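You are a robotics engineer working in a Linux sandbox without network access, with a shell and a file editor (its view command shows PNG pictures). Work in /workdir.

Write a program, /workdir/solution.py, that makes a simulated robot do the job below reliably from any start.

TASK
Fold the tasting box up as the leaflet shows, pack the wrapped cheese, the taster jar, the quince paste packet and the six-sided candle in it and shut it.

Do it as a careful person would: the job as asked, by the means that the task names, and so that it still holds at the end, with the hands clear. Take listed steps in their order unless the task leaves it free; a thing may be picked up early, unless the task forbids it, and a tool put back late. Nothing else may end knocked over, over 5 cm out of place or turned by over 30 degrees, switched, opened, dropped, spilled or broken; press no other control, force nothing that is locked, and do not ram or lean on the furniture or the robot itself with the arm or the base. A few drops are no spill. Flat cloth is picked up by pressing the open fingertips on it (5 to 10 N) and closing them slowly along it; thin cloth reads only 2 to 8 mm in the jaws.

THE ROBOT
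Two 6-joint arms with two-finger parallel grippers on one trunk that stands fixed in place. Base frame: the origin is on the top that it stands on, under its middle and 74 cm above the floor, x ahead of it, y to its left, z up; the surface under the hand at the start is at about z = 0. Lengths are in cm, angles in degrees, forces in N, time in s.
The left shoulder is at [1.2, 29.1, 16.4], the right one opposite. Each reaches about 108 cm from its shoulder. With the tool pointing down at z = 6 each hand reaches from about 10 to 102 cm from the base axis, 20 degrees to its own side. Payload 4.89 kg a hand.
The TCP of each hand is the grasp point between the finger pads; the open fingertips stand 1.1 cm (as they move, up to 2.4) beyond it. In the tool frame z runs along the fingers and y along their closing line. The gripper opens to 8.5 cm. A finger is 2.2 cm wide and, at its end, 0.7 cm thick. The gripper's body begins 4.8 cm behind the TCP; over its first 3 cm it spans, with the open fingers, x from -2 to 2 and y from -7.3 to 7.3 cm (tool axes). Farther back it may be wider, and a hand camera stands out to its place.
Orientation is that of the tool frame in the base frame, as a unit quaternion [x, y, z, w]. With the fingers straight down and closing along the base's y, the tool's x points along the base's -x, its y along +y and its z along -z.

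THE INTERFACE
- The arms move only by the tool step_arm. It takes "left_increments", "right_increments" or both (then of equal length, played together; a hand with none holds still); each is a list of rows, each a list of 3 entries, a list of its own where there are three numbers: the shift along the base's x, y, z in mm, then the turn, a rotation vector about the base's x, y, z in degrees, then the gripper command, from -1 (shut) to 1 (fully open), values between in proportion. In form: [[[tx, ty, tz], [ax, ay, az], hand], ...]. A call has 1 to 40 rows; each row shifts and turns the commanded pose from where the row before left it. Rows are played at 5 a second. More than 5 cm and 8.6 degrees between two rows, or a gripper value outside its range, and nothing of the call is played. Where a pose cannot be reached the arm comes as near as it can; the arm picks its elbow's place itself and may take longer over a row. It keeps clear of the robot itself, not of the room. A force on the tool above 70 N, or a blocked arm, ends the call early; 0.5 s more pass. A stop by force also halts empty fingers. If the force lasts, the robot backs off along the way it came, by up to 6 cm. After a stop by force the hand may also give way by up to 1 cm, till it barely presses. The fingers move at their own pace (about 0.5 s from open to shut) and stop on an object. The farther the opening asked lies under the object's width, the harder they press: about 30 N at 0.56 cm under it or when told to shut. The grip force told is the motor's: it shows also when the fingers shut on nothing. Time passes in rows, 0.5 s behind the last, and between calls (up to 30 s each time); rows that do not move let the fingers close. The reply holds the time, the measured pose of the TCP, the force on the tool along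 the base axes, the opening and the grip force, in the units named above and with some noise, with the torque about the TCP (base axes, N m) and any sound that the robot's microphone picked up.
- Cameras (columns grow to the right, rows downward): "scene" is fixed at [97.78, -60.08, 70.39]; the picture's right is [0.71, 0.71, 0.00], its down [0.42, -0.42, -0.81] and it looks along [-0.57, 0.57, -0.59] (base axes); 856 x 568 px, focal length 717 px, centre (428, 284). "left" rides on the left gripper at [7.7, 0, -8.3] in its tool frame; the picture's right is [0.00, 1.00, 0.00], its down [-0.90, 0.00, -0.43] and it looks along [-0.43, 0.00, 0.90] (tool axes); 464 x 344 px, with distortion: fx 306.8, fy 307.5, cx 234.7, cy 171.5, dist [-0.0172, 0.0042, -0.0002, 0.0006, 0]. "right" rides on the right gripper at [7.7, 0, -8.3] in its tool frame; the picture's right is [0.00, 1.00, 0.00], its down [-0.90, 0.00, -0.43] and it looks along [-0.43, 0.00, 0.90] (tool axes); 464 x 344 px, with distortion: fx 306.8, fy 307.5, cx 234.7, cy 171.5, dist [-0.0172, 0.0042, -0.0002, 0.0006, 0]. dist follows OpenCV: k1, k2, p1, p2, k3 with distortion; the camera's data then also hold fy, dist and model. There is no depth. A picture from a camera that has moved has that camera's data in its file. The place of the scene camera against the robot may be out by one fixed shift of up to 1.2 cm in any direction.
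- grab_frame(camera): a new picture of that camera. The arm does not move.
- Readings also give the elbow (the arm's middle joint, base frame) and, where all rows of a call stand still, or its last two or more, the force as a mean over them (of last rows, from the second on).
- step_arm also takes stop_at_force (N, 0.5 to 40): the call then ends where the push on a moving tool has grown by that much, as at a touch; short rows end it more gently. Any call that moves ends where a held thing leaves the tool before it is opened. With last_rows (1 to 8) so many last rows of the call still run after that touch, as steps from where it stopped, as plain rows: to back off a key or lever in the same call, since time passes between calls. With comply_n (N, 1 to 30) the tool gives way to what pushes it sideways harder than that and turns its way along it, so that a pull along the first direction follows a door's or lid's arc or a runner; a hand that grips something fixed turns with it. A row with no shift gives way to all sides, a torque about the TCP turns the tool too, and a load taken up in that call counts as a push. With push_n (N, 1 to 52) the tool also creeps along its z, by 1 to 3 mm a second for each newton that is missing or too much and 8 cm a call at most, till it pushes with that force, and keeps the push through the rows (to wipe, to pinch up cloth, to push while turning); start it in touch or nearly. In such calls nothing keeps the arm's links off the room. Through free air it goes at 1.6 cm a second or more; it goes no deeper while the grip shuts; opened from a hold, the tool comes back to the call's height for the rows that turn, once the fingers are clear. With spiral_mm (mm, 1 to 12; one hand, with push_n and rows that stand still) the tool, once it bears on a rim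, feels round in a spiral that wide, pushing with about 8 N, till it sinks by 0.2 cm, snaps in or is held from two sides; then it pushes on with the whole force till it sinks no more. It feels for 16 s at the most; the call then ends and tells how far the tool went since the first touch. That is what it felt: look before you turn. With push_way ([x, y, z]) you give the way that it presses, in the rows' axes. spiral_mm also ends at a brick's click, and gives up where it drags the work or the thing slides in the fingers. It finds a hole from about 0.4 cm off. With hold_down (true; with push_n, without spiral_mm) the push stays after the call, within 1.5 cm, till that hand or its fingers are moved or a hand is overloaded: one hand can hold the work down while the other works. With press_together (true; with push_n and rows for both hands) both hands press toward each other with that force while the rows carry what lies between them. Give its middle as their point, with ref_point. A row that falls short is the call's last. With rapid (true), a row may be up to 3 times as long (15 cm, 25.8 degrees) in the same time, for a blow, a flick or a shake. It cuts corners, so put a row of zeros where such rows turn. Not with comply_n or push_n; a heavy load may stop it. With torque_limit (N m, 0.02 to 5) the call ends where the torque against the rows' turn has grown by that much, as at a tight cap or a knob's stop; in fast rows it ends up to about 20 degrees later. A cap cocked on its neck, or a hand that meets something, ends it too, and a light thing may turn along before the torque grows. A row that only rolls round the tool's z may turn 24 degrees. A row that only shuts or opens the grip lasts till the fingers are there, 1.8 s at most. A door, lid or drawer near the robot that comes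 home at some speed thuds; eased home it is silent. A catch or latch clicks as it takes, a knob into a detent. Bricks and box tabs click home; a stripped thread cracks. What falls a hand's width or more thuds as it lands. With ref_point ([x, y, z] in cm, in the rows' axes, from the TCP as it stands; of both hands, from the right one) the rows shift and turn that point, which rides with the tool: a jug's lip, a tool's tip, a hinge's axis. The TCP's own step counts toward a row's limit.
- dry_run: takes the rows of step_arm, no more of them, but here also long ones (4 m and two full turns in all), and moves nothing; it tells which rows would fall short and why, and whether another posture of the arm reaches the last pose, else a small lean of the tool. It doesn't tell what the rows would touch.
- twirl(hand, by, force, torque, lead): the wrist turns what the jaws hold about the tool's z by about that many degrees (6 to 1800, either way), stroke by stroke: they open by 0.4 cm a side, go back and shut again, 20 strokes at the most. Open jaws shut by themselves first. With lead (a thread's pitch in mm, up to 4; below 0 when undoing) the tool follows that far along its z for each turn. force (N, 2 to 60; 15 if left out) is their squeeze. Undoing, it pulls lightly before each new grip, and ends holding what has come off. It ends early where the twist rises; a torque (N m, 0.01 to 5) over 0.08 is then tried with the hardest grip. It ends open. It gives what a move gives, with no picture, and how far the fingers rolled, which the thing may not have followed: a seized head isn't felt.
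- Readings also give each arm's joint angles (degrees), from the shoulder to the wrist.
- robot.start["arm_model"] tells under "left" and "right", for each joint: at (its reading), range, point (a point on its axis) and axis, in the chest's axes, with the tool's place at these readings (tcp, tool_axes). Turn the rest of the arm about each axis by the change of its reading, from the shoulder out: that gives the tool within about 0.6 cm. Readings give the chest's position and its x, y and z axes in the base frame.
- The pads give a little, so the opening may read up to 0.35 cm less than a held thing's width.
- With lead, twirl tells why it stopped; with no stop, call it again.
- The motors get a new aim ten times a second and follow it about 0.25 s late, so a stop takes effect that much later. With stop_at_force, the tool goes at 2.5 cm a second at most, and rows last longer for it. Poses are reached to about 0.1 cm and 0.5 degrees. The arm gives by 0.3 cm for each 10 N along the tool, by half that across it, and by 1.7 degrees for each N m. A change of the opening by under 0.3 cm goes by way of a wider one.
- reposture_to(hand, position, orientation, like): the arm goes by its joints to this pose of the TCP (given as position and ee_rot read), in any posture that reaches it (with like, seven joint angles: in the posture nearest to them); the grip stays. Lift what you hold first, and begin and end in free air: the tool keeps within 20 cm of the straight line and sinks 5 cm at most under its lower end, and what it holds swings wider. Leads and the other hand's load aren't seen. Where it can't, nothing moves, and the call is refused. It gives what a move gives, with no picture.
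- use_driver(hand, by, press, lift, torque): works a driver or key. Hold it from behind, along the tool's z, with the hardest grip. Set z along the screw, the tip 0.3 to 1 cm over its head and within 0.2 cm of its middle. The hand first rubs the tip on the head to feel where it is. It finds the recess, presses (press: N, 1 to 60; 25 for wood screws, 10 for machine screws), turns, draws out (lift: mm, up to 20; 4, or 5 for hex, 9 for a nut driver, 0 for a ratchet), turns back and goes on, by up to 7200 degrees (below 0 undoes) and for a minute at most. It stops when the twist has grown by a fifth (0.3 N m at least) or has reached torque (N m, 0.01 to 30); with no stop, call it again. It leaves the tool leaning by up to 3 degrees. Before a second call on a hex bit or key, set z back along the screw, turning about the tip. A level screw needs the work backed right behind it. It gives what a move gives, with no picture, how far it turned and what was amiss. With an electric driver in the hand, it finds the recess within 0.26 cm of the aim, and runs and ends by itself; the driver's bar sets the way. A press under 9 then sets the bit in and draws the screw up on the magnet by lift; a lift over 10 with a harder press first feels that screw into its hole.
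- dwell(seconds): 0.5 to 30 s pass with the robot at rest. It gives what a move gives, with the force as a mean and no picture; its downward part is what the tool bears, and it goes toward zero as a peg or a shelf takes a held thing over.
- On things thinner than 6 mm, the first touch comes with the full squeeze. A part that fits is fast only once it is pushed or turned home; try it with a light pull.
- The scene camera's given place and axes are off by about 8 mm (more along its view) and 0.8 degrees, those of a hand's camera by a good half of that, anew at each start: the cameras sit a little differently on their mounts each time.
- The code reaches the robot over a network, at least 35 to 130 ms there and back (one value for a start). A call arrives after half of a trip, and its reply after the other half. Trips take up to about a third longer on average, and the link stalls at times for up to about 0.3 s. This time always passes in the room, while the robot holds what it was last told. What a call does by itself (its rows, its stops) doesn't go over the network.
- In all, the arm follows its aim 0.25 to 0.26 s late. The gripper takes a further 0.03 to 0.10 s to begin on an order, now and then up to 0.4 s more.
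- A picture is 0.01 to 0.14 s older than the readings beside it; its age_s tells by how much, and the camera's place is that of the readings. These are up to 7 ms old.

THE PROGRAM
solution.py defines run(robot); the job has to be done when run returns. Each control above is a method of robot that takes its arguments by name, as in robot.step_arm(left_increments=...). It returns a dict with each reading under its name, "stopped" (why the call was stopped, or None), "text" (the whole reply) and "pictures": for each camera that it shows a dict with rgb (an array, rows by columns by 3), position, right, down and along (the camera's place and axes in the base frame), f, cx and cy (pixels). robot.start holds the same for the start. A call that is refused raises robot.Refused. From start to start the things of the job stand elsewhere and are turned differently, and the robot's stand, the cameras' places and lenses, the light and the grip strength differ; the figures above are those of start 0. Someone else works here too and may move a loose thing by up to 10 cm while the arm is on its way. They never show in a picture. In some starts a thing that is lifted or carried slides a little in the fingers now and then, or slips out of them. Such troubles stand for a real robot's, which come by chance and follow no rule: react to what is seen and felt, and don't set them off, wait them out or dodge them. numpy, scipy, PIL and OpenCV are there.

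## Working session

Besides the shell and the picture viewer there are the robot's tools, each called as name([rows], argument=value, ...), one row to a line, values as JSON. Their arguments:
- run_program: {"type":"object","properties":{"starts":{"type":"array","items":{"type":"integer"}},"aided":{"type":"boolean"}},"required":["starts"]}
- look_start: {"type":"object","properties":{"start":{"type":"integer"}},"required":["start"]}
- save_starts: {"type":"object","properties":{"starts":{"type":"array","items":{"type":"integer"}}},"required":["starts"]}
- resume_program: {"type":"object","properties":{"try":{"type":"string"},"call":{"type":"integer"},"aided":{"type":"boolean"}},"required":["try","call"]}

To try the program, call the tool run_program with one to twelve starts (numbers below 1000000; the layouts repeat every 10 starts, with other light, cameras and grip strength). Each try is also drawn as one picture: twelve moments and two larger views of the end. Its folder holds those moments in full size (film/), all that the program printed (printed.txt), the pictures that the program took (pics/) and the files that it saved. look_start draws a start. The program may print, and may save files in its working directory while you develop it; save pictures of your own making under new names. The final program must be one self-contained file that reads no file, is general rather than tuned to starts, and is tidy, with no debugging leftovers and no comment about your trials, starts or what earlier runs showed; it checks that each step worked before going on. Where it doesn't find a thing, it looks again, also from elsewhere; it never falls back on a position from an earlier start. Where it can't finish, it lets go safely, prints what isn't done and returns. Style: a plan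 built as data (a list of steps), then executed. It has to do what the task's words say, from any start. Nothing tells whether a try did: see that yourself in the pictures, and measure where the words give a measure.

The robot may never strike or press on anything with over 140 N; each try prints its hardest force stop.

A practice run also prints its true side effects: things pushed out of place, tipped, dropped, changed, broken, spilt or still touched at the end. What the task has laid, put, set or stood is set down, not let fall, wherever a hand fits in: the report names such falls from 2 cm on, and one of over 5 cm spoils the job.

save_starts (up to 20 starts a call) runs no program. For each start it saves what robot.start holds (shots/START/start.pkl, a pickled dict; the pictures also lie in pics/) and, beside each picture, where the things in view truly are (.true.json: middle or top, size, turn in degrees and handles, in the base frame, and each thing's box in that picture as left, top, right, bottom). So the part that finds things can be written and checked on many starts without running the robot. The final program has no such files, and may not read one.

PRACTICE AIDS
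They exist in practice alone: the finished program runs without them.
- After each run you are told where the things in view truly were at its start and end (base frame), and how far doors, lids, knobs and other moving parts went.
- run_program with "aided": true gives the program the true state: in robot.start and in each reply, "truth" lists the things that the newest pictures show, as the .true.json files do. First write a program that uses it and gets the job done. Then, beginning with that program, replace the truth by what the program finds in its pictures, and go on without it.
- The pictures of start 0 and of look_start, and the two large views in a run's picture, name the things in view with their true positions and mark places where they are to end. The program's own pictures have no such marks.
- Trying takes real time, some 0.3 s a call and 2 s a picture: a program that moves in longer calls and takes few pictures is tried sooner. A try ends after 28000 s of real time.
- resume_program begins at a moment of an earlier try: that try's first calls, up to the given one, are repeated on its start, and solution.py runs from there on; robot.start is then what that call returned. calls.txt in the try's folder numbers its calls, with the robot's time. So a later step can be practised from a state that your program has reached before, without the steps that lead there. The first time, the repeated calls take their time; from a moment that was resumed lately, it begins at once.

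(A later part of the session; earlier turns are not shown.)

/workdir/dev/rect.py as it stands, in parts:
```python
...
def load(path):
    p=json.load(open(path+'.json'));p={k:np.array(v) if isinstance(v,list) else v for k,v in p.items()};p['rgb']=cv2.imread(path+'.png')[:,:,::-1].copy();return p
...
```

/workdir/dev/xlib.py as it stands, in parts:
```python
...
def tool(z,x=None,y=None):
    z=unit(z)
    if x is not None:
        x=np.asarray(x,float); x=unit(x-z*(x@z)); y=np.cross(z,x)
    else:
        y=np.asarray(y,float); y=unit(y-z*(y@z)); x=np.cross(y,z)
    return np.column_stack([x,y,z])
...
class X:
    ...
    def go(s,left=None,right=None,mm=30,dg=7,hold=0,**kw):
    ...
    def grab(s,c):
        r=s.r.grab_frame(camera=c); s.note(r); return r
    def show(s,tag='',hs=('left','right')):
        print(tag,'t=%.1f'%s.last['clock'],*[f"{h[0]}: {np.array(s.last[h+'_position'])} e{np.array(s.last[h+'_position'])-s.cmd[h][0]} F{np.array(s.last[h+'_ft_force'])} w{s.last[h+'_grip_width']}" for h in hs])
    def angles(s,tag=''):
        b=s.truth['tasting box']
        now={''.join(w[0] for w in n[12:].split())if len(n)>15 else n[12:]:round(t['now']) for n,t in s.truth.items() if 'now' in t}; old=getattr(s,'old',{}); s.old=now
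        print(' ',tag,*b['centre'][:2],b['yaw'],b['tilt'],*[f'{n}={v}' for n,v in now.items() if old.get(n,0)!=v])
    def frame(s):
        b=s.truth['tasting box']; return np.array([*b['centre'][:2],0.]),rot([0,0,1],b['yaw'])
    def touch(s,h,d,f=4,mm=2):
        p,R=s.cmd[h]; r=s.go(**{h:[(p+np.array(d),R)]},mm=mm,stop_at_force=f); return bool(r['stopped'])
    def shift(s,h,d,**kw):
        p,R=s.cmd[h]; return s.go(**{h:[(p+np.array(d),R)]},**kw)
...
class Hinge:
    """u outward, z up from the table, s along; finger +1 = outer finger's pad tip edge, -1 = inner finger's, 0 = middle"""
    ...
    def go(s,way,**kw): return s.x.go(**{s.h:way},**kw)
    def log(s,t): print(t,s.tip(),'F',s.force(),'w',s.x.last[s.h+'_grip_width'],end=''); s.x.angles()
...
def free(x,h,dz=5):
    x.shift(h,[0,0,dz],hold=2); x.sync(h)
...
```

```bash
cd /workdir; ls dev runs | head -100
```

```text
dev:
e1.py
e10.py
e11.py
e12.py
e13.py
e14.py
e15.py
e16.py
e17.py
e18.py
e19.py
e2.py
e20.py
e21.py
e3.py
e4.py
e5.py
e6.py
e7.py
e8.py
e9.py
hv.py
kin.py
ops.py
rect.py
top.py
xlib.py

runs:
002_start5
003_start1
004_start1
005_start5
006_start5
007_start5
008_start5
009_start5
010_start5
011_start5
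012_start5
013_start15
013_start5
014_start5
015_start5
016_start5
017_start5
018_start5
019_start5
020_start5
021_start5
022_start5
023_start5
024_start5
025_start5
026_start5
027_start5
```

```bash
cd /workdir; cat dev/xlib.py; cat dev/ops.py; cat dev/e18.py; cat dev/e20.py
```

```text
import numpy as np, time, re
from scipy.spatial.transform import Rotation as Rot
np.set_printoptions(precision=2, suppress=True, linewidth=200)
def unit(v):
    v=np.asarray(v,float); return v/np.linalg.norm(v)
def rot(axis,deg): return Rot.from_rotvec(unit(axis)*np.radians(deg)).as_matrix()
def tool(z,x=None,y=None):
    z=unit(z)
    if x is not None:
        x=np.asarray(x,float); x=unit(x-z*(x@z)); y=np.cross(z,x)
    else:
        y=np.asarray(y,float); y=unit(y-z*(y@z)); x=np.cross(y,z)
    return np.column_stack([x,y,z])
LIM=np.array([[-170,170],[-95,112],[2,164],[-66,273],[-170,170],[-175,175]],float)
def ik(h,p,R,flip=False):
    m=np.array([1,1 if h=='left' else -1,1]); z=R[:,2]*m; x=R[:,0]*m
    W=np.asarray(p)*m-24.2*z-[6,42,16.39]; d=np.hypot(W[0],W[1])
    if d<13.5: return None
    q1=-(np.arctan2(W[1],W[0])+np.arcsin(13.4/d)); e=np.array([np.cos(q1),-np.sin(q1),0]); n=np.array([np.sin(q1),np.cos(q1),0])
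    q6=np.arccos(np.clip(-z@n,-1,1))*(-1 if flip else 1); w=(z+np.cos(q6)*n)/np.sin(q6); a=np.arctan2(-w@e,-w[2])
    u=np.cos(a)*e-np.sin(a)*np.array([0,0,1.]); V=W-10*u; r,hh=V@e,V[2]
    c=(r*r+hh*hh-42.5**2-39.2**2)/(2*42.5*39.2)
    if abs(c)>1: return None
    q4=np.arccos(c); q2=np.arctan2(r,hh)-np.arctan2(39.2*np.sin(q4),42.5+39.2*np.cos(q4))
    q7=np.arctan2(np.cross(-u,x)@-z,-u@x)
    q=np.degrees([q1,q2,q4,q2+q4-a,q6,q7]); q[3]=(q[3]+66)%360-66
    return q
def margin(q): return -99 if q is None else float(min((q-LIM[:,0]).min(),(LIM[:,1]-q).min()))
class X:
    def __init__(s,robot):
        s.r=robot; s.last=robot.start; s.cmd={}; s.g={}; s.truth={}
        for h in ('left','right'):
            s.sync(h); w=s.last[h+'_grip_width']; s.g[h]=1.0 if w>8.3 else -1.0 if w<0.6 else w/4.25-1
        s.note(robot.start)
    def sync(s,h): s.cmd[h]=s.pose(h)
    def pose(s,h): return np.array(s.last[h+'_position']),Rot.from_quat(s.last[h+'_ee_rot']).as_matrix()
    def note(s,r):
        t=r.get('truth')
        if t:
            if isinstance(t,dict): t=t.get('things',t)
            for o in t: s.truth[o['name']]=dict(o,clock=r.get('clock',s.last.get('clock')))
    def rows(s,h,way,mm,dg):
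        p,R=s.cmd[h]; out=[]
        for w in way:
            q,Q=np.asarray(w[0],float),w[1]
            g=w[2] if len(w)>2 else s.g[h]
            if margin(ik(h,q,Q))<3: print('!!LIMIT',h,q,ik(h,q,Q))
            rv=Rot.from_matrix(Q@R.T).as_rotvec(degrees=True); d=(q-p)*10
            n=max(1,int(np.ceil(max(np.linalg.norm(d)/mm,np.linalg.norm(rv)/dg))))
            out+=[[list(d/n),list(rv/n),g]]*n; p,R=q,Q; s.g[h]=g
        s.cmd[h]=(p,R); return out
    def go(s,left=None,right=None,mm=30,dg=7,hold=0,**kw):
        rows={h:s.rows(h,w,mm,dg) for h,w in (('left',left),('right',right)) if w}
        n=max(len(v) for v in rows.values())+hold
        for h in rows: rows[h]+=[[[0,0,0],[0,0,0],s.g[h]]]*(n-len(rows[h]))
        for i in range(0,n,40):
            s.last=s.r.step_arm(**{h+'_increments':v[i:i+40] for h,v in rows.items()},**kw); s.note(s.last)
            ex=[l for l in s.last['text'].split('\n') if not re.match(r'(clock|left_|right_|chest|stops so far|left joints|right joints|stopped)',l)]
            if ex: print('TEXT',[e[:300] for e in ex])
            if s.last['stopped']:
                if 'as much as was asked' not in s.last['stopped']: print('STOPPED',s.last['stopped'][:200])
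                for h in rows: s.sync(h)
                break
        return s.last
    def grab(s,c):
        r=s.r.grab_frame(camera=c); s.note(r); return r
    def show(s,tag='',hs=('left','right')):
        print(tag,'t=%.1f'%s.last['clock'],*[f"{h[0]}: {np.array(s.last[h+'_position'])} e{np.array(s.last[h+'_position'])-s.cmd[h][0]} F{np.array(s.last[h+'_ft_force'])} w{s.last[h+'_grip_width']}" for h in hs])
    def angles(s,tag=''):
        b=s.truth['tasting box']
        now={''.join(w[0] for w in n[12:].split())if len(n)>15 else n[12:]:round(t['now']) for n,t in s.truth.items() if 'now' in t}; old=getattr(s,'old',{}); s.old=now
        print(' ',tag,*b['centre'][:2],b['yaw'],b['tilt'],*[f'{n}={v}' for n,v in now.items() if old.get(n,0)!=v])
    def frame(s):
        b=s.truth['tasting box']; return np.array([*b['centre'][:2],0.]),rot([0,0,1],b['yaw'])
    def touch(s,h,d,f=4,mm=2):
        p,R=s.cmd[h]; r=s.go(**{h:[(p+np.array(d),R)]},mm=mm,stop_at_force=f); return bool(r['stopped'])
    def shift(s,h,d,**kw):
        p,R=s.cmd[h]; return s.go(**{h:[(p+np.array(d),R)]},**kw)
def tiplen(w): return -3.29+np.sqrt(32.5-(w/2-.6)**2)
UP=np.array([0,0,1.])
def sind(a): return np.sin(np.radians(a))
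def cosd(a): return np.cos(np.radians(a))
class Hinge:
    """u outward, z up from the table, s along; finger +1 = outer finger's pad tip edge, -1 = inner finger's, 0 = middle"""
    def __init__(s,x,h,o,d,cam):
        s.x,s.h=x,h; c,B=x.frame() if not hasattr(x,'fr') else x.fr; s.o=c+B@np.array([*o,0.]); s.d=B@np.array([*d,0.]); s.cam=B@np.array([*cam,0.])
    def __call__(s,u,z,al=0,w=8.5,f=1,along=0,side=0):
        R=tool(-UP*cosd(al)-s.d*sind(al),x=s.cam); out=s.d*cosd(al)-UP*sind(al)
        if side: R=rot(out,side)@R
        return (s.o+u*s.d+z*UP+along*s.cam-f*w/2*out-tiplen(w)*R[:,2],R,w/4.25-1)
    def tip(s,f=1):
        p,R=s.x.pose(s.h); w=4.25*(s.x.g[s.h]+1); out=R[:,1]*np.sign(R[:,1]@s.d); q=p+f*w/2*out+tiplen(w)*R[:,2]-s.o
        return np.array([q@s.d,q[2]])
    def force(s):
        F=np.array(s.x.last[s.h+'_ft_force']); return np.array([F@s.d,F[2]])
    def go(s,way,**kw): return s.x.go(**{s.h:way},**kw)
    def log(s,t): print(t,s.tip(),'F',s.force(),'w',s.x.last[s.h+'_grip_width'],end=''); s.x.angles()
    def arc(s,r,t,z0=0,al=3.5,w=8.5): return s(r*cosd(t)+.1*sind(t),z0+r*sind(t)+.12*(1-cosd(t))-(.1 if t==0 else 0),al,w)
    def lift(s,L,mid=18,top=27,load=11,pre=.3,shrink=0,al=3.5,w=8.5):
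        x=s.x; s.go([s(L+.6,9,al,w),s(L+.6,.5,al,w)],hold=1); x.touch(s.h,[0,0,-1.5],f=3); z0=s.tip()[1]
        r=L-pre; s.go([s(L+.5,z0-.05,al,w)])
        for k in range(6):
            s.go([s.arc(r,0,z0)],hold=3,mm=4); F=s.force(); s.log(f'pre z0={z0:.2f} r={r:.2f}')
            if F[0]>load-1.5: break
            r-=min(.3,(load+.5-F[0])/30)
        s.go([s.arc(r-shrink*t,t,z0) for t in np.arange(3,mid+1,3)],hold=1); s.log('mid')
        s.go([s.arc(r-shrink*t,t,z0) for t in np.arange(mid+3,top+1,3)],hold=1); s.log('lifted')
        s.go([s(L+.7,r*sind(top),al,w),s(L+.7,.4,al,w),s(L+.5,z0,al,w)]); s.log('free')
        return r,z0
    def push(s,L,t,r=3.85,al=15,w=8.5):
        if t<90-al:
            cu,cz=L*cosd(t)+.15*sind(t),.15+L*sind(t)-.15*cosd(t); d=np.interp(t,[8,20,90-al],[.35,1,L-r])
            return s(cu-d*sind(al),cz-d*cosd(al),al,w)
        return s(r*cosd(t)+.15*sind(t),.15+r*sind(t)-.15*cosd(t),al,w)
def hold(x,h,tip,z,xd,f=35):
    c,B=x.frame(); R=B@tool(z,x=xd); p=c+B@np.array(tip,float)-2.38*R[:,2]
    x.go(**{h:[(p+[0,0,12],R,-1),(p+[0,0,1.2],R,-1)]}); x.touch(h,[0,0,-3]); x.shift(h,[0,0,0],hold=6,push_n=f,hold_down=True,push_way=[0,0,-1],comply_n=2); x.show('held',(h,))

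def free(x,h,dz=5):
    x.shift(h,[0,0,dz],hold=2); x.sync(h)
def drag(x,pts,Rs,c2,yaw2,f=10):
    c,B=x.frame(); yaw=np.degrees(np.arctan2(B[1,0],B[0,0]))
    def at(h,k,z):
        M=rot(UP,(yaw2-yaw)*k); R=M@B@Rs[h]
        return (c+(np.array([*c2,0])-c)*k+M@B@[*pts[h],z]-2.38*R[:,2],R,-1)
    x.go(**{h:[at(h,0,12),at(h,0,1)] for h in pts},hold=1)
    x.go(**{h:[at(h,0,.1)] for h in pts},mm=3,hold=2); x.show('down')
    n=int(max(np.linalg.norm(at(h,1,0)[0]-at(h,0,0)[0]) for h in pts)/.5)+1
    x.go(**{h:[at(h,k/n,.1) for k in range(1,n+1)] for h in pts},hold=2,push_n=f,push_way=[0,0,-1]); x.show('dragged'); x.angles()
    x.go(**{h:[(x.cmd[h][0]+[0,0,6],x.cmd[h][1])] for h in pts},hold=2); x.angles()
    for h in pts: x.sync(h)
def wall(x,h,sg,y,cam,top=164):
    H=Hinge(x,h,[9.12*sg,y],[sg,0],cam)
    r,z0=H.lift(5.3,load=15,pre=.5); r+=.1
    H.go([H.arc(r,0,z0)],mm=5,hold=2)
    H.go([H.arc(r,t,z0) for t in range(3,31,3)]+[H.arc(np.interp(t,[30,70],[r,4.2]),t,z0,al=np.interp(t,[30,60],[3.5,15])) for t in range(33,71,4)]+[H.push(5.3,t,4.2) for t in range(75,top+1,5)],hold=1)
    c=top
    for k in range(4):
        H.go([H.push(5.3,c,4.2)],hold=2); u,z=H.tip(); a=np.degrees(np.arctan2(z-.15,u))+2; H.log(f'over {c:.0f} {a:.1f}')
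        if a>top-1.5: break
        c+=top-a
    H.go([H.push(5.3,t,4.2) for t in range(top,60,-10)]+[H(3,8,5)],hold=1); H.log('rest')
def ears(x,h,end):
    for sg in (1,-1):
        H=Hinge(x,h,[9.12*sg,9.3*end],[sg,0],[0,end])
        def ear(p,r=3.4,w=6.5):
            h=1.1*abs(sind(p))+.5*abs(cosd(p))+.15
            return H(-r*sind(p)+h*cosd(p)+.45,2.3,0,w,-1,along=r*cosd(p)+h*sind(p))
        a=ear(-70); H.go([(a[0]+[0,0,7],a[1],a[2]),a],hold=1)
        H.go([ear(p) for p in range(-70,151,10)],hold=1); H.log('ear')
        H.go([H(.15,2.3,0,2.6,1,along=-3.4)],hold=2,mm=8); H.log('support')
        H.go([H(1.5,2.3,0,6.5,1,along=-3.4)],hold=2); H.go([H(1.5,9,0,6.5,1,along=-3.4)],hold=1); H.log('ear rest')
def front_up(x,h):
    H=Hinge(x,h,[0,-9.7],[0,-1],[-1,0]); r=9.5
    S=lambda t,a,dz=0: H(r*cosd(t),r*sind(t)+dz,0,0,0,along=-a-1.1)
    H.go([S(0,9.3,9),S(0,9.3,.5)],hold=1); x.touch(h,[0,0,-1.5],f=3); z0=H.tip(0)[1]
    a=8.4; H.go([S(0,9.2,z0)])
    for k in range(6):
        H.go([S(0,a,z0-.05)],hold=3,mm=4); F=-np.array(x.last[h+'_ft_force'])@H.cam; H.log(f'pre {z0:.2f} a={a:.2f} P={F:.1f}')
        if F>7: break
        a-=min(.3,(9-F)/30)
    H.go([S(t,a,z0) for t in range(3,22,3)],hold=1); H.log(f"21 P={-np.array(x.last[h+'_ft_force'])@H.cam:.1f}")
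    H.go([S(t,a,z0) for t in range(24,37,3)]+[S(36,10),H(14,6,10,0,0,along=-10)],hold=1); H.log('rest')
def front_push(x,h):
    H=Hinge(x,h,[0,-9.7],[0,-1],[-1,0])
    H.go([H(12.5,6,45),H(12,.55,45)],hold=1); H.go([H(10,.55,45)],mm=4,stop_at_force=8); H.log('under')
    H.go([H(np.interp(t,[0,60],[10,8.3])*cosd(t)+.15*sind(t),.55*cosd(t)+np.interp(t,[0,60],[10,8.3])*sind(t),np.interp(t,[20,70],[45,20])) for t in range(5,93,4)],hold=1); H.log('up')
    H.go([H(4,9,25),H(10,11,30),H(11,6,40,4.1)],hold=1); H.log('out')
def front_roll(x,h):
    H=Hinge(x,h,[0,-9.7],[0,-1],[-1,0])
    H.go([H(13,7,40,4.1,-1),H(12,3.6,40,4.1,-1)]+[H(8.7*cosd(t)+.7*sind(t),8.7*sind(t),40,4.1,-1) for t in range(25,91,5)],hold=1); H.log('in')
    def roll(p,r=3.4):
        hu,hz=np.interp(p,[0,90,180],[0,-.2,-.62]),5.45
        iu,iz=hu-r*sind(p)+.15*cosd(p),hz+r*cosd(p)+.15*sind(p); al=np.interp(p,[60,90,135,170],[40,25,10,0])
        return H(iu,iz,al,4.1 if p<60 else (.17-iu)/cosd(al),-1)
    for p0,p1 in ((0,45),(45,90),(90,120),(120,150),(150,170),(170,180)):
        H.go([roll(p) for p in range(p0+5,p1+1,5)],hold=2); H.log(f'roll {p1}')
        if p1 in (90,150): x.grab('scene')
    H.go([H(-.3,2.05,0,0,0)],hold=4); H.log('squeeze')
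    H.go([H(-.3,2.05,0,4,0)],hold=3); H.log('open')
    H.go([H(-.3,14,0,4,0)],hold=1); H.log('away'); x.grab('scene'); x.grab(h)
def run(robot):
    x=X(robot); x.grab('scene')
    hold(x,'left',[0,1,.3],[0,-.67,-.74],[-1,0,0],f=48)
    for sg in (-1,1): wall(x,'right',sg,-4.5,[0,-1])
    x.grab('scene'); ears(x,'right',-1); x.grab('scene')
    front_up(x,'right'); x.grab('scene'); front_roll(x,'right')
def run(robot):
    x=X(robot); x.g['right']=-1; x.grab('scene')
    H=Hinge(x,'right',[0,-9.7],[0,-1],[-1,0])
    for z in (1.8,1.3,.8):
        H.go([H(-.3,z,0,0,0)],hold=2,mm=2); H.log(f'down {z}')
    free(x,'left'); c,B=x.frame()
    R=B@tool([-.45,-.45,-.77],x=[1,-1,0]); P=lambda z:(c+B@[6,-9.25,z]-2.38*R[:,2],R,-1)
    x.go(left=[P(9),P(6.6)],hold=1); x.show(); x.touch('left',[0,0,-1.5],f=5); x.show(); x.angles()
    for f in (12,25,40):
        x.shift('left',[0,0,0],hold=4,push_n=f,push_way=[0,0,-1]); x.show(f'press {f}'); x.angles()
    x.grab('scene'); free(x,'left'); x.angles()
    H.go([H(-.3,.8,0,4,0)],hold=3); H.log('open')
    H.go([H(-.3,14,0,4,0)],hold=1); H.log('away'); x.grab('scene'); x.grab('right')
```

```bash
cd /workdir; ls runs/025_start5 runs/025_start5/pics runs/025_start5/film; cat runs/025_start5/printed.txt | tail -60; tail -20 runs/025_start5/calls.txt; ls v
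```

```text
runs/025_start5:
calls.txt
film
film.png
pics
printed.txt
solution.py

runs/025_start5/film:
00_141s.png
01_150s.png
02_150s.png
03_153s.png
04_163s.png
05_163s.png
06_163s.png
07_163s.png
08_168s.png
09_177s.png
10_177s.png
11_177s.png

runs/025_start5/pics:
102_scene.json
102_scene.png
107_scene.json
107_scene.png
110_scene.json
110_scene.png
116_scene.json
116_scene.png
117_right.json
117_right.png
in [3.79 6.09] F [ 1.78 -0.1 ] w 4.17   47.3 -4.4 2.0 0 iw=4 wt=4 rs=82 ls=82 fw=86 rfe=89 lfe=89 rbe=-35 lbe=-36
roll 45 [0.74 5.51] F [2.48 3.1 ] w 4.18   47.3 -4.4 2.0 0 iw=12 wt=28 fw=92 rfe=107 lfe=107
roll 90 [0.14 4.26] F [3.16 9.8 ] w 4.28   47.3 -4.4 2.0 0 iw=28 wt=56 rfe=106 lfe=106
roll 120 [-0.04  4.02] F [-0.02 28.4 ] w 3.89   47.3 -4.4 2.0 0 iw=81 wt=27 rs=83 ls=84 fw=91 rfe=99 lfe=100
roll 150 [0.08 2.72] F [1.08 9.8 ] w 2.57   47.3 -4.4 2.0 0 iw=98 wt=50 rs=86 ls=86 fw=90 rfe=91 lfe=91
roll 170 [0.05 2.43] F [0.83 6.1 ] w 1.59   47.3 -4.4 2.0 0 iw=111 wt=56 rs=87 ls=87 rfe=90 lfe=90
roll 180 [0.04 2.33] F [1.19 6.1 ] w 1.03   47.3 -4.4 2.0 0 iw=120 wt=57 rs=88 ls=88
squeeze [-0.37  2.33] F [1.03 8.1 ] w 0.93   47.3 -4.4 2.0 0 wt=59
open [1.6  2.17] F [-1.63  2.1 ] w 3.98   47.3 -4.4 2.0 0 iw=107 wt=47 fw=88
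away [ 1.6  14.02] F [1.2 0.4] w 3.98   47.3 -4.4 2.0 0 iw=67 wt=31 rs=85 ls=87 fw=52 rfe=85 lfe=85
71 140.9 s grab_frame
72 143.5 s step_arm
73 145.1 s step_arm
74 150.3 s step_arm
75 152.7 s step_arm
76 152.8 s grab_frame
77 157.4 s step_arm
78 160.2 s step_arm
79 163.0 s step_arm
80 163.1 s grab_frame
81 165.8 s step_arm
82 168.0 s step_arm
83 168.1 s grab_frame
84 170.4 s step_arm
85 171.8 s step_arm
86 173.6 s step_arm
87 175.0 s step_arm
88 176.6 s step_arm
89 176.6 s grab_frame
90 176.7 s grab_frame
a.png
leaf0.png
m0.png
m1.png
m2.png
top.png
```

View /workdir/runs/025_start5/film.png

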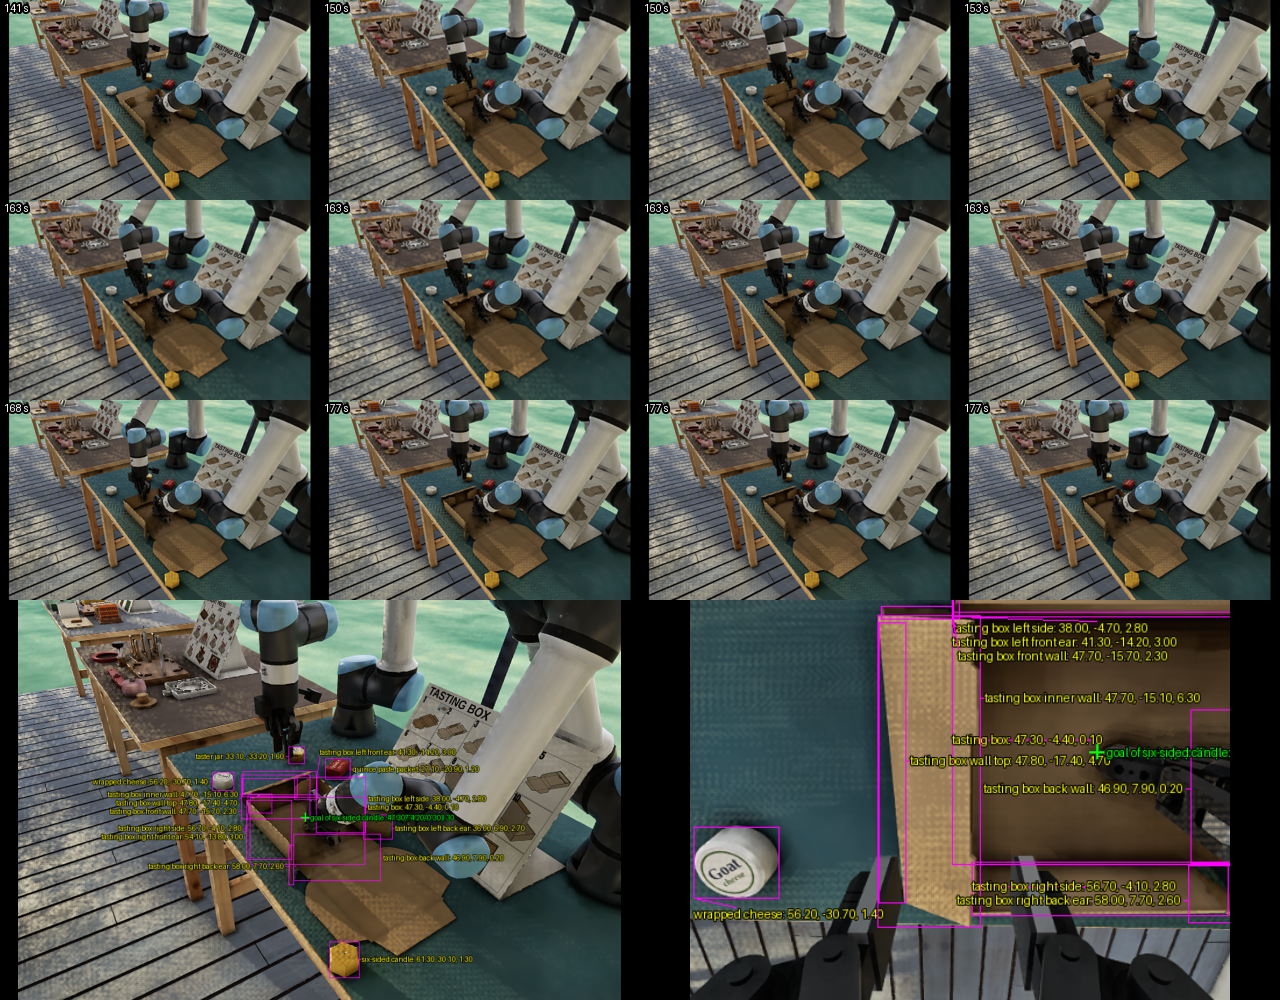

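```bash
cd /workdir; cat > dev/e22.py <<'EOF'
def run(robot):
    x=X(robot); x.g['right']=1.0/4.25-1; x.grab('scene')
    H=Hinge(x,'right',[0,-9.7],[0,-1],[-1,0])
    free(x,'left'); c,B=x.frame(); x.angles()
    R=B@tool([0,-.7,-.7],x=[-1,0,0]); P=lambda z:(c+B@[7,-9.25,z]-2.38*R[:,2],R,-1)
    x.go(left=[P(9),P(6.8)],hold=1); x.show(); x.touch('left',[0,0,-1.5],f=5); x.show(); x.angles()
    for f in (10,18,28,40):
        x.shift('left',[0,0,0],hold=5,push_n=f,push_way=[0,0,-1]); x.show(f'press {f}'); x.angles()
    x.grab('scene'); free(x,'left'); x.angles()
    H.go([H(-.3,2.3,0,4,0)],hold=3); H.log('open')
    H.go([H(-.3,14,0,4,0)],hold=1); H.log('away'); x.grab('scene'); x.grab('right')
EOF
cat dev/xlib.py dev/ops.py dev/e22.py > solution.py
```

```text
(no output)
```

resume_program(try="025_start5", call=85, aided=true)

```text
start 5: the program ran to its end; ended at 188 s after 14 calls; force stops 0; side effects: none; picture: runs/028_start5/film.png
truly, at the start (base frame, cm): tasting box middle [48.5, -5.1, 0.2], turned 3.0 degrees; wrapped cheese middle [56.2, -30.7, 1.4], turned 122.0 degrees; tasting box inside top [48.5, -4.9, 0.3], turned 3.0 degrees; taster jar middle [33.1, -33.2, 1.6], turned -99.0 degrees; quince paste packet middle [25.3, -18.0, 1.2], turned -149.0 degrees; six-sided candle middle [61.3, 30.1, 1.3], turned 149.0 degrees; tasting box right front ear middle [61.0, -16.6, 0.2], turned to -0.0 degrees (shut 90.0, open 0.0); tasting box inner wall middle [49.6, -23.3, 0.2], turned to -0.0 degrees (shut 90.0, open 0.0); tasting box wall top middle [49.4, -20.4, 0.2], turned to -0.0 degrees (shut 90.0, open 0.0); tasting box front wall middle [49.2, -17.4, 0.2], turned to -0.0 degrees (shut 90.0, open 0.0); tasting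 box right lid wing middle [57.8, 20.0, 0.2], turned to 0.0 degrees (shut 90.0, open 0.0); tasting box lid middle [47.1, 19.0, 0.2], turned to 0.0 degrees (shut 90.0, open 0.0); tasting box right back ear middle [59.6, 7.8, 0.2], turned to 0.0 degrees (shut 90.0, open 0.0); tasting box back wall middle [47.8, 7.2, 0.2], turned to -0.0 degrees (shut 90.0, open 0.0); tasting box right side middle [60.3, -4.4, 0.2], turned to 0.0 degrees (shut 90.0, open 0.0); tasting box lid flap middle [46.4, 30.3, 0.2], turned to 0.0 degrees (shut 90.0, open 0.0)
truly, at the end (base frame, cm): tasting box middle [47.4, -4.4, 0.2], turned 2.0 degrees; wrapped cheese middle [56.2, -30.7, 1.4], turned 122.0 degrees; tasting box inside top [47.4, -4.2, 0.3], turned 2.0 degrees; quince paste packet middle [27.1, -20.9, 1.2], turned -149.0 degrees; six-sided candle middle [61.3, 30.1, 1.3], turned 149.0 degrees; tasting box right front ear middle [53.9, -13.5, 2.8], turned to 89.6 degrees (shut 90.0, open 0.0); tasting box wall top middle [47.6, -13.7, 5.4], turned to 91.6 degrees (shut 90.0, open 0.0); tasting box inner wall middle [47.6, -13.3, 2.8], turned to 87.7 degrees (shut 90.0, open 0.0); tasting box front wall middle [47.6, -14.1, 2.8], turned to 89.5 degrees (shut 90.0, open 0.0); tasting box right side middle [56.5, -4.1, 2.8], turned to 89.6 degrees (shut 90.0, open 0.0); tasting box left front ear middle [41.4, -13.9, 2.8], turned to 89.6 degrees (shut 90.0, open 0.0); tasting box left side middle [38.2, -4.6, 2.8], turned to 89.6 degrees (shut 90.0, open 0.0); tasting box right back ear middle [57.9, 7.7, 2.8], turned to -34.9 degrees (shut 90.0, open 0.0); tasting box back wall middle [47.0, 7.9, 0.2], turned to -0.0 degrees (shut 90.0, open 0.0); tasting box left back ear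 middle [36.1, 7.0, 2.8], turned to -36.0 degrees (shut 90.0, open 0.0); tasting box right lid wing middle [57.4, 20.4, 0.2], turned to 0.1 degrees (shut 90.0, open 0.0)
truly, parts that move: tasting box right front ear turns from 90 (shut) to 0 (open) degrees: -0 at the start, -0 to 107.2 on the way, 89.6 at the end; tasting box inner wall turns from 90 (shut) to 0 (open) degrees: -0 at the start, -0 to 119.8 on the way, 87.7 at the end; tasting box wall top turns from 90 (shut) to 0 (open) degrees: -0 at the start, -0 to 92.7 on the way, 91.6 at the end; tasting box front wall turns from 90 (shut) to 0 (open) degrees: -0 at the start, -0 to 92.3 on the way, 89.5 at the end; tasting box right lid wing turns from 90 (shut) to 0 (open) degrees: 0 at the start, 0 to 0.1 on the way, 0.1 at the end; tasting box lid turns from 90 (shut) to 0 (open) degrees: 0 at the start, -0.1 to 0 on the way, 0 at the end; tasting box right back ear turns from 90 (shut) to 0 (open) degrees: 0 at the start, -34.9 to 0 on the way, -34.9 at the end; tasting box back wall turns from 90 (shut) to 0 (open) degrees: -0 at the start, -0.9 to 0.4 on the way, -0 at the end
   47.3 -4.4 2.0 0 wt=58 iw=120 fw=90 lfe=90 rfe=90 rs=88 ls=88 rbe=-35 lbe=-36
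 t=175.3 l: [ 54.54 -11.74   8.44] e[-0.02 -0.02 -0.04] F[ 0.3 -0.5 -0.1] w0.0 r: [ 47.61 -13.65   4.66] e[-0.02  0.03 -0.08] F[0.1 0.  5.8] w1.01
 t=177.1 l: [ 54.64 -11.75   7.78] e[0. 0. 0.] F[-0.2  0.1  1.4] w0.0 r: [ 47.61 -13.63   4.65] e[-0.02  0.05 -0.09] F[0.1 0.4 0. ] w1.01
   47.3 -4.4 2.0 0 iw=119
press 10 t=178.9 l: [ 54.65 -11.76   7.72] e[ 0.01 -0.01 -0.06] F[-1.7  0.8 11.1] w0.0 r: [ 47.61 -13.65   4.65] e[-0.02  0.03 -0.09] F[ 0.2  0.3 -0.5] w0.99
   47.3 -4.4 2.0 0 wt=59
press 18 t=180.7 l: [ 54.65 -11.77   7.61] e[ 0.01 -0.02 -0.17] F[-2.1  1.6 16.4] w0.0 r: [ 47.61 -13.67   4.65] e[-0.02  0.01 -0.09] F[-0.4 -0.5 -0.1] w0.99
   47.3 -4.4 2.0 0 wt=67 iw=112
TEXT ['heard: click, click']
STOPPED stopped in row 3 (right hand): the held thing left the tool; the commanded pose is now the measured one
press 28 t=181.9 l: [ 54.63 -11.71   7.5 ] e[0. 0. 0.] F[-0.2  0.8  3. ] w0.0 r: [ 47.61 -13.68   4.64] e[-0.02  0.   -0.1 ] F[-0.5 -0.3 -0.5] w0.99
   47.3 -4.3 2.0 0 wt=82 iw=98 rs=89 ls=89
press 40 t=183.7 l: [ 54.64 -11.66   7.27] e[ 0.01  0.05 -0.23] F[-6.   2.7 38.5] w0.0 r: [ 47.62 -13.7    4.64] e[-0.01 -0.02 -0.1 ] F[ 1.2 -0.7 -1.2] w0.99
   47.4 -4.3 2.0 1 wt=92 iw=88 bw=-1
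   47.4 -4.4 2.0 0 wt=93 rs=90 ls=90 bw=0
open [1.72 2.2 ] F [-0.6 -0.6] w 4.02   47.4 -4.4 2.0 0 wt=92
away [ 1.76 13.95] F [ 0.21 -0.1 ] w 4.02   47.4 -4.4 2.0 0
```

```bash
cd /workdir; ls runs/028_start5/pics; tail -16 runs/028_start5/calls.txt; cat shots/5/pics/000_scene.true.json | python3 -c "
import json,sys
d=json.load(sys.stdin)
t=d if isinstance(d,list) else d.get('things',d)
for o in t: print(o)
"
```

```text
116_scene.json
116_scene.png
125_scene.json
125_scene.png
129_scene.json
129_scene.png
130_right.json
130_right.png
84 170.4 s step_arm
85 171.8 s step_arm
86 171.9 s grab_frame
87 173.3 s step_arm
88 175.3 s step_arm
89 177.1 s step_arm
90 178.9 s step_arm
91 180.7 s step_arm
92 181.9 s step_arm
93 183.7 s step_arm
94 183.8 s grab_frame
95 185.2 s step_arm
96 186.6 s step_arm
97 188.1 s step_arm
98 188.2 s grab_frame
99 188.3 s grab_frame
{'name': 'tasting box', 'centre': [48.5, -5.1, 0.2], 'size': [18.3, 19.3, 0.3], 'yaw': 3.0, 'tilt': 0, 'foot_top_z': [0.0, 0.3], 'box': [319, 276, 483, 376]}
{'name': 'wrapped cheese', 'centre': [56.2, -30.7, 1.4], 'size': [5.2, 5.2, 2.8], 'yaw': 122.0, 'tilt': 0, 'foot_top_z': [0.0, 2.8], 'box': [276, 244, 306, 270]}
{'name': 'tasting box inside', 'top': [48.5, -4.9, 0.3], 'size': [15.6, 15.6], 'yaw': 3.0}
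{'name': 'taster jar', 'centre': [33.1, -33.2, 1.6], 'size': [4.8, 4.8, 3.1], 'yaw': -99.0, 'tilt': 0, 'foot_top_z': [0.0, 3.1], 'box': [382, 208, 406, 232]}
{'name': 'quince paste packet', 'centre': [25.3, -18.0, 1.2], 'size': [6.6, 4.4, 2.4], 'yaw': -149.0, 'tilt': 0, 'foot_top_z': [0.0, 2.4], 'box': [452, 228, 487, 259]}
{'name': 'six-sided candle', 'centre': [61.3, 30.1, 1.3], 'size': [4.3, 5.0, 2.6], 'yaw': 149.0, 'tilt': 0, 'foot_top_z': [0.0, 2.6], 'box': [442, 485, 484, 536]}
{'name': 'tasting box right front ear', 'centre': [61.0, -16.6, 0.2], 'handles': [[60.7, -18.9, 0.2]], 'moves': 'turns', 'axis': [-1.0, -0.06, 0.0], 'pivot': [60.9, -13.7, 0.2], 'now': -0.0, 'shut_open': [90.0, 0.0], 'box': [281, 295, 319, 323]}
{'name': 'tasting box inner wall', 'centre': [49.6, -23.3, 0.2], 'handles': [[49.7, -25.1, 0.2]], 'moves': 'turns', 'axis': [-1.0, -0.06, 0.0], 'pivot': [49.4, -20.7, 0.2], 'now': -0.0, 'shut_open': [90.0, 0.0], 'box': [292, 251, 391, 293]}
{'name': 'tasting box wall top', 'centre': [49.4, -20.4, 0.2], 'moves': 'turns', 'axis': [-1.0, -0.06, 0.0], 'pivot': [49.4, -20.0, 0.2], 'now': -0.0, 'shut_open': [90.0, 0.0], 'box': [304, 262, 394, 295]}
{'name': 'tasting box front wall', 'centre': [49.2, -17.4, 0.2], 'moves': 'turns', 'axis': [-1.0, -0.06, 0.0], 'pivot': [49.1, -14.8, 0.2], 'now': -0.0, 'shut_open': [90.0, 0.0], 'box': [304, 263, 412, 311]}
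{'name': 'tasting box right lid wing', 'centre': [57.8, 20.0, 0.2], 'handles': [[59.3, 21.3, 0.2]], 'moves': 'turns', 'axis': [0.06, -1.0, 0.0], 'pivot': [55.7, 19.5, 0.2], 'now': 0.0, 'shut_open': [90.0, 0.0], 'box': [402, 398, 493, 489]}
{'name': 'tasting box lid', 'centre': [47.1, 19.0, 0.2], 'moves': 'turns', 'axis': [1.0, 0.06, 0.0], 'pivot': [47.6, 9.8, 0.2], 'now': 0.0, 'shut_open': [90.0, 0.0], 'box': [408, 349, 598, 485]}
{'name': 'tasting box right back ear', 'centre': [59.6, 7.8, 0.2], 'handles': [[59.0, 10.1, 0.2]], 'moves': 'turns', 'axis': [1.0, 0.06, 0.0], 'pivot': [59.8, 4.9, 0.2], 'now': 0.0, 'shut_open': [90.0, 0.0], 'box': [352, 375, 405, 412]}
{'name': 'tasting box back wall', 'centre': [47.8, 7.2, 0.2], 'moves': 'turns', 'axis': [1.0, 0.06, 0.0], 'pivot': [47.9, 4.5, 0.2], 'now': -0.0, 'shut_open': [90.0, 0.0], 'box': [384, 330, 506, 398]}
{'name': 'tasting box right side', 'centre': [60.3, -4.4, 0.2], 'moves': 'turns', 'axis': [0.06, -1.0, 0.0], 'pivot': [57.6, -4.6, 0.2], 'now': 0.0, 'shut_open': [90.0, 0.0], 'box': [291, 312, 383, 390]}
{'name': 'tasting box lid flap', 'centre': [46.4, 30.3, 0.2], 'handles': [[46.3, 31.8, 0.2]], 'moves': 'turns', 'axis': [1.0, 0.06, 0.0], 'pivot': [46.5, 28.1, 0.2], 'now': 0.0, 'shut_open': [90.0, 0.0], 'box': [501, 422, 616, 504]}
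```

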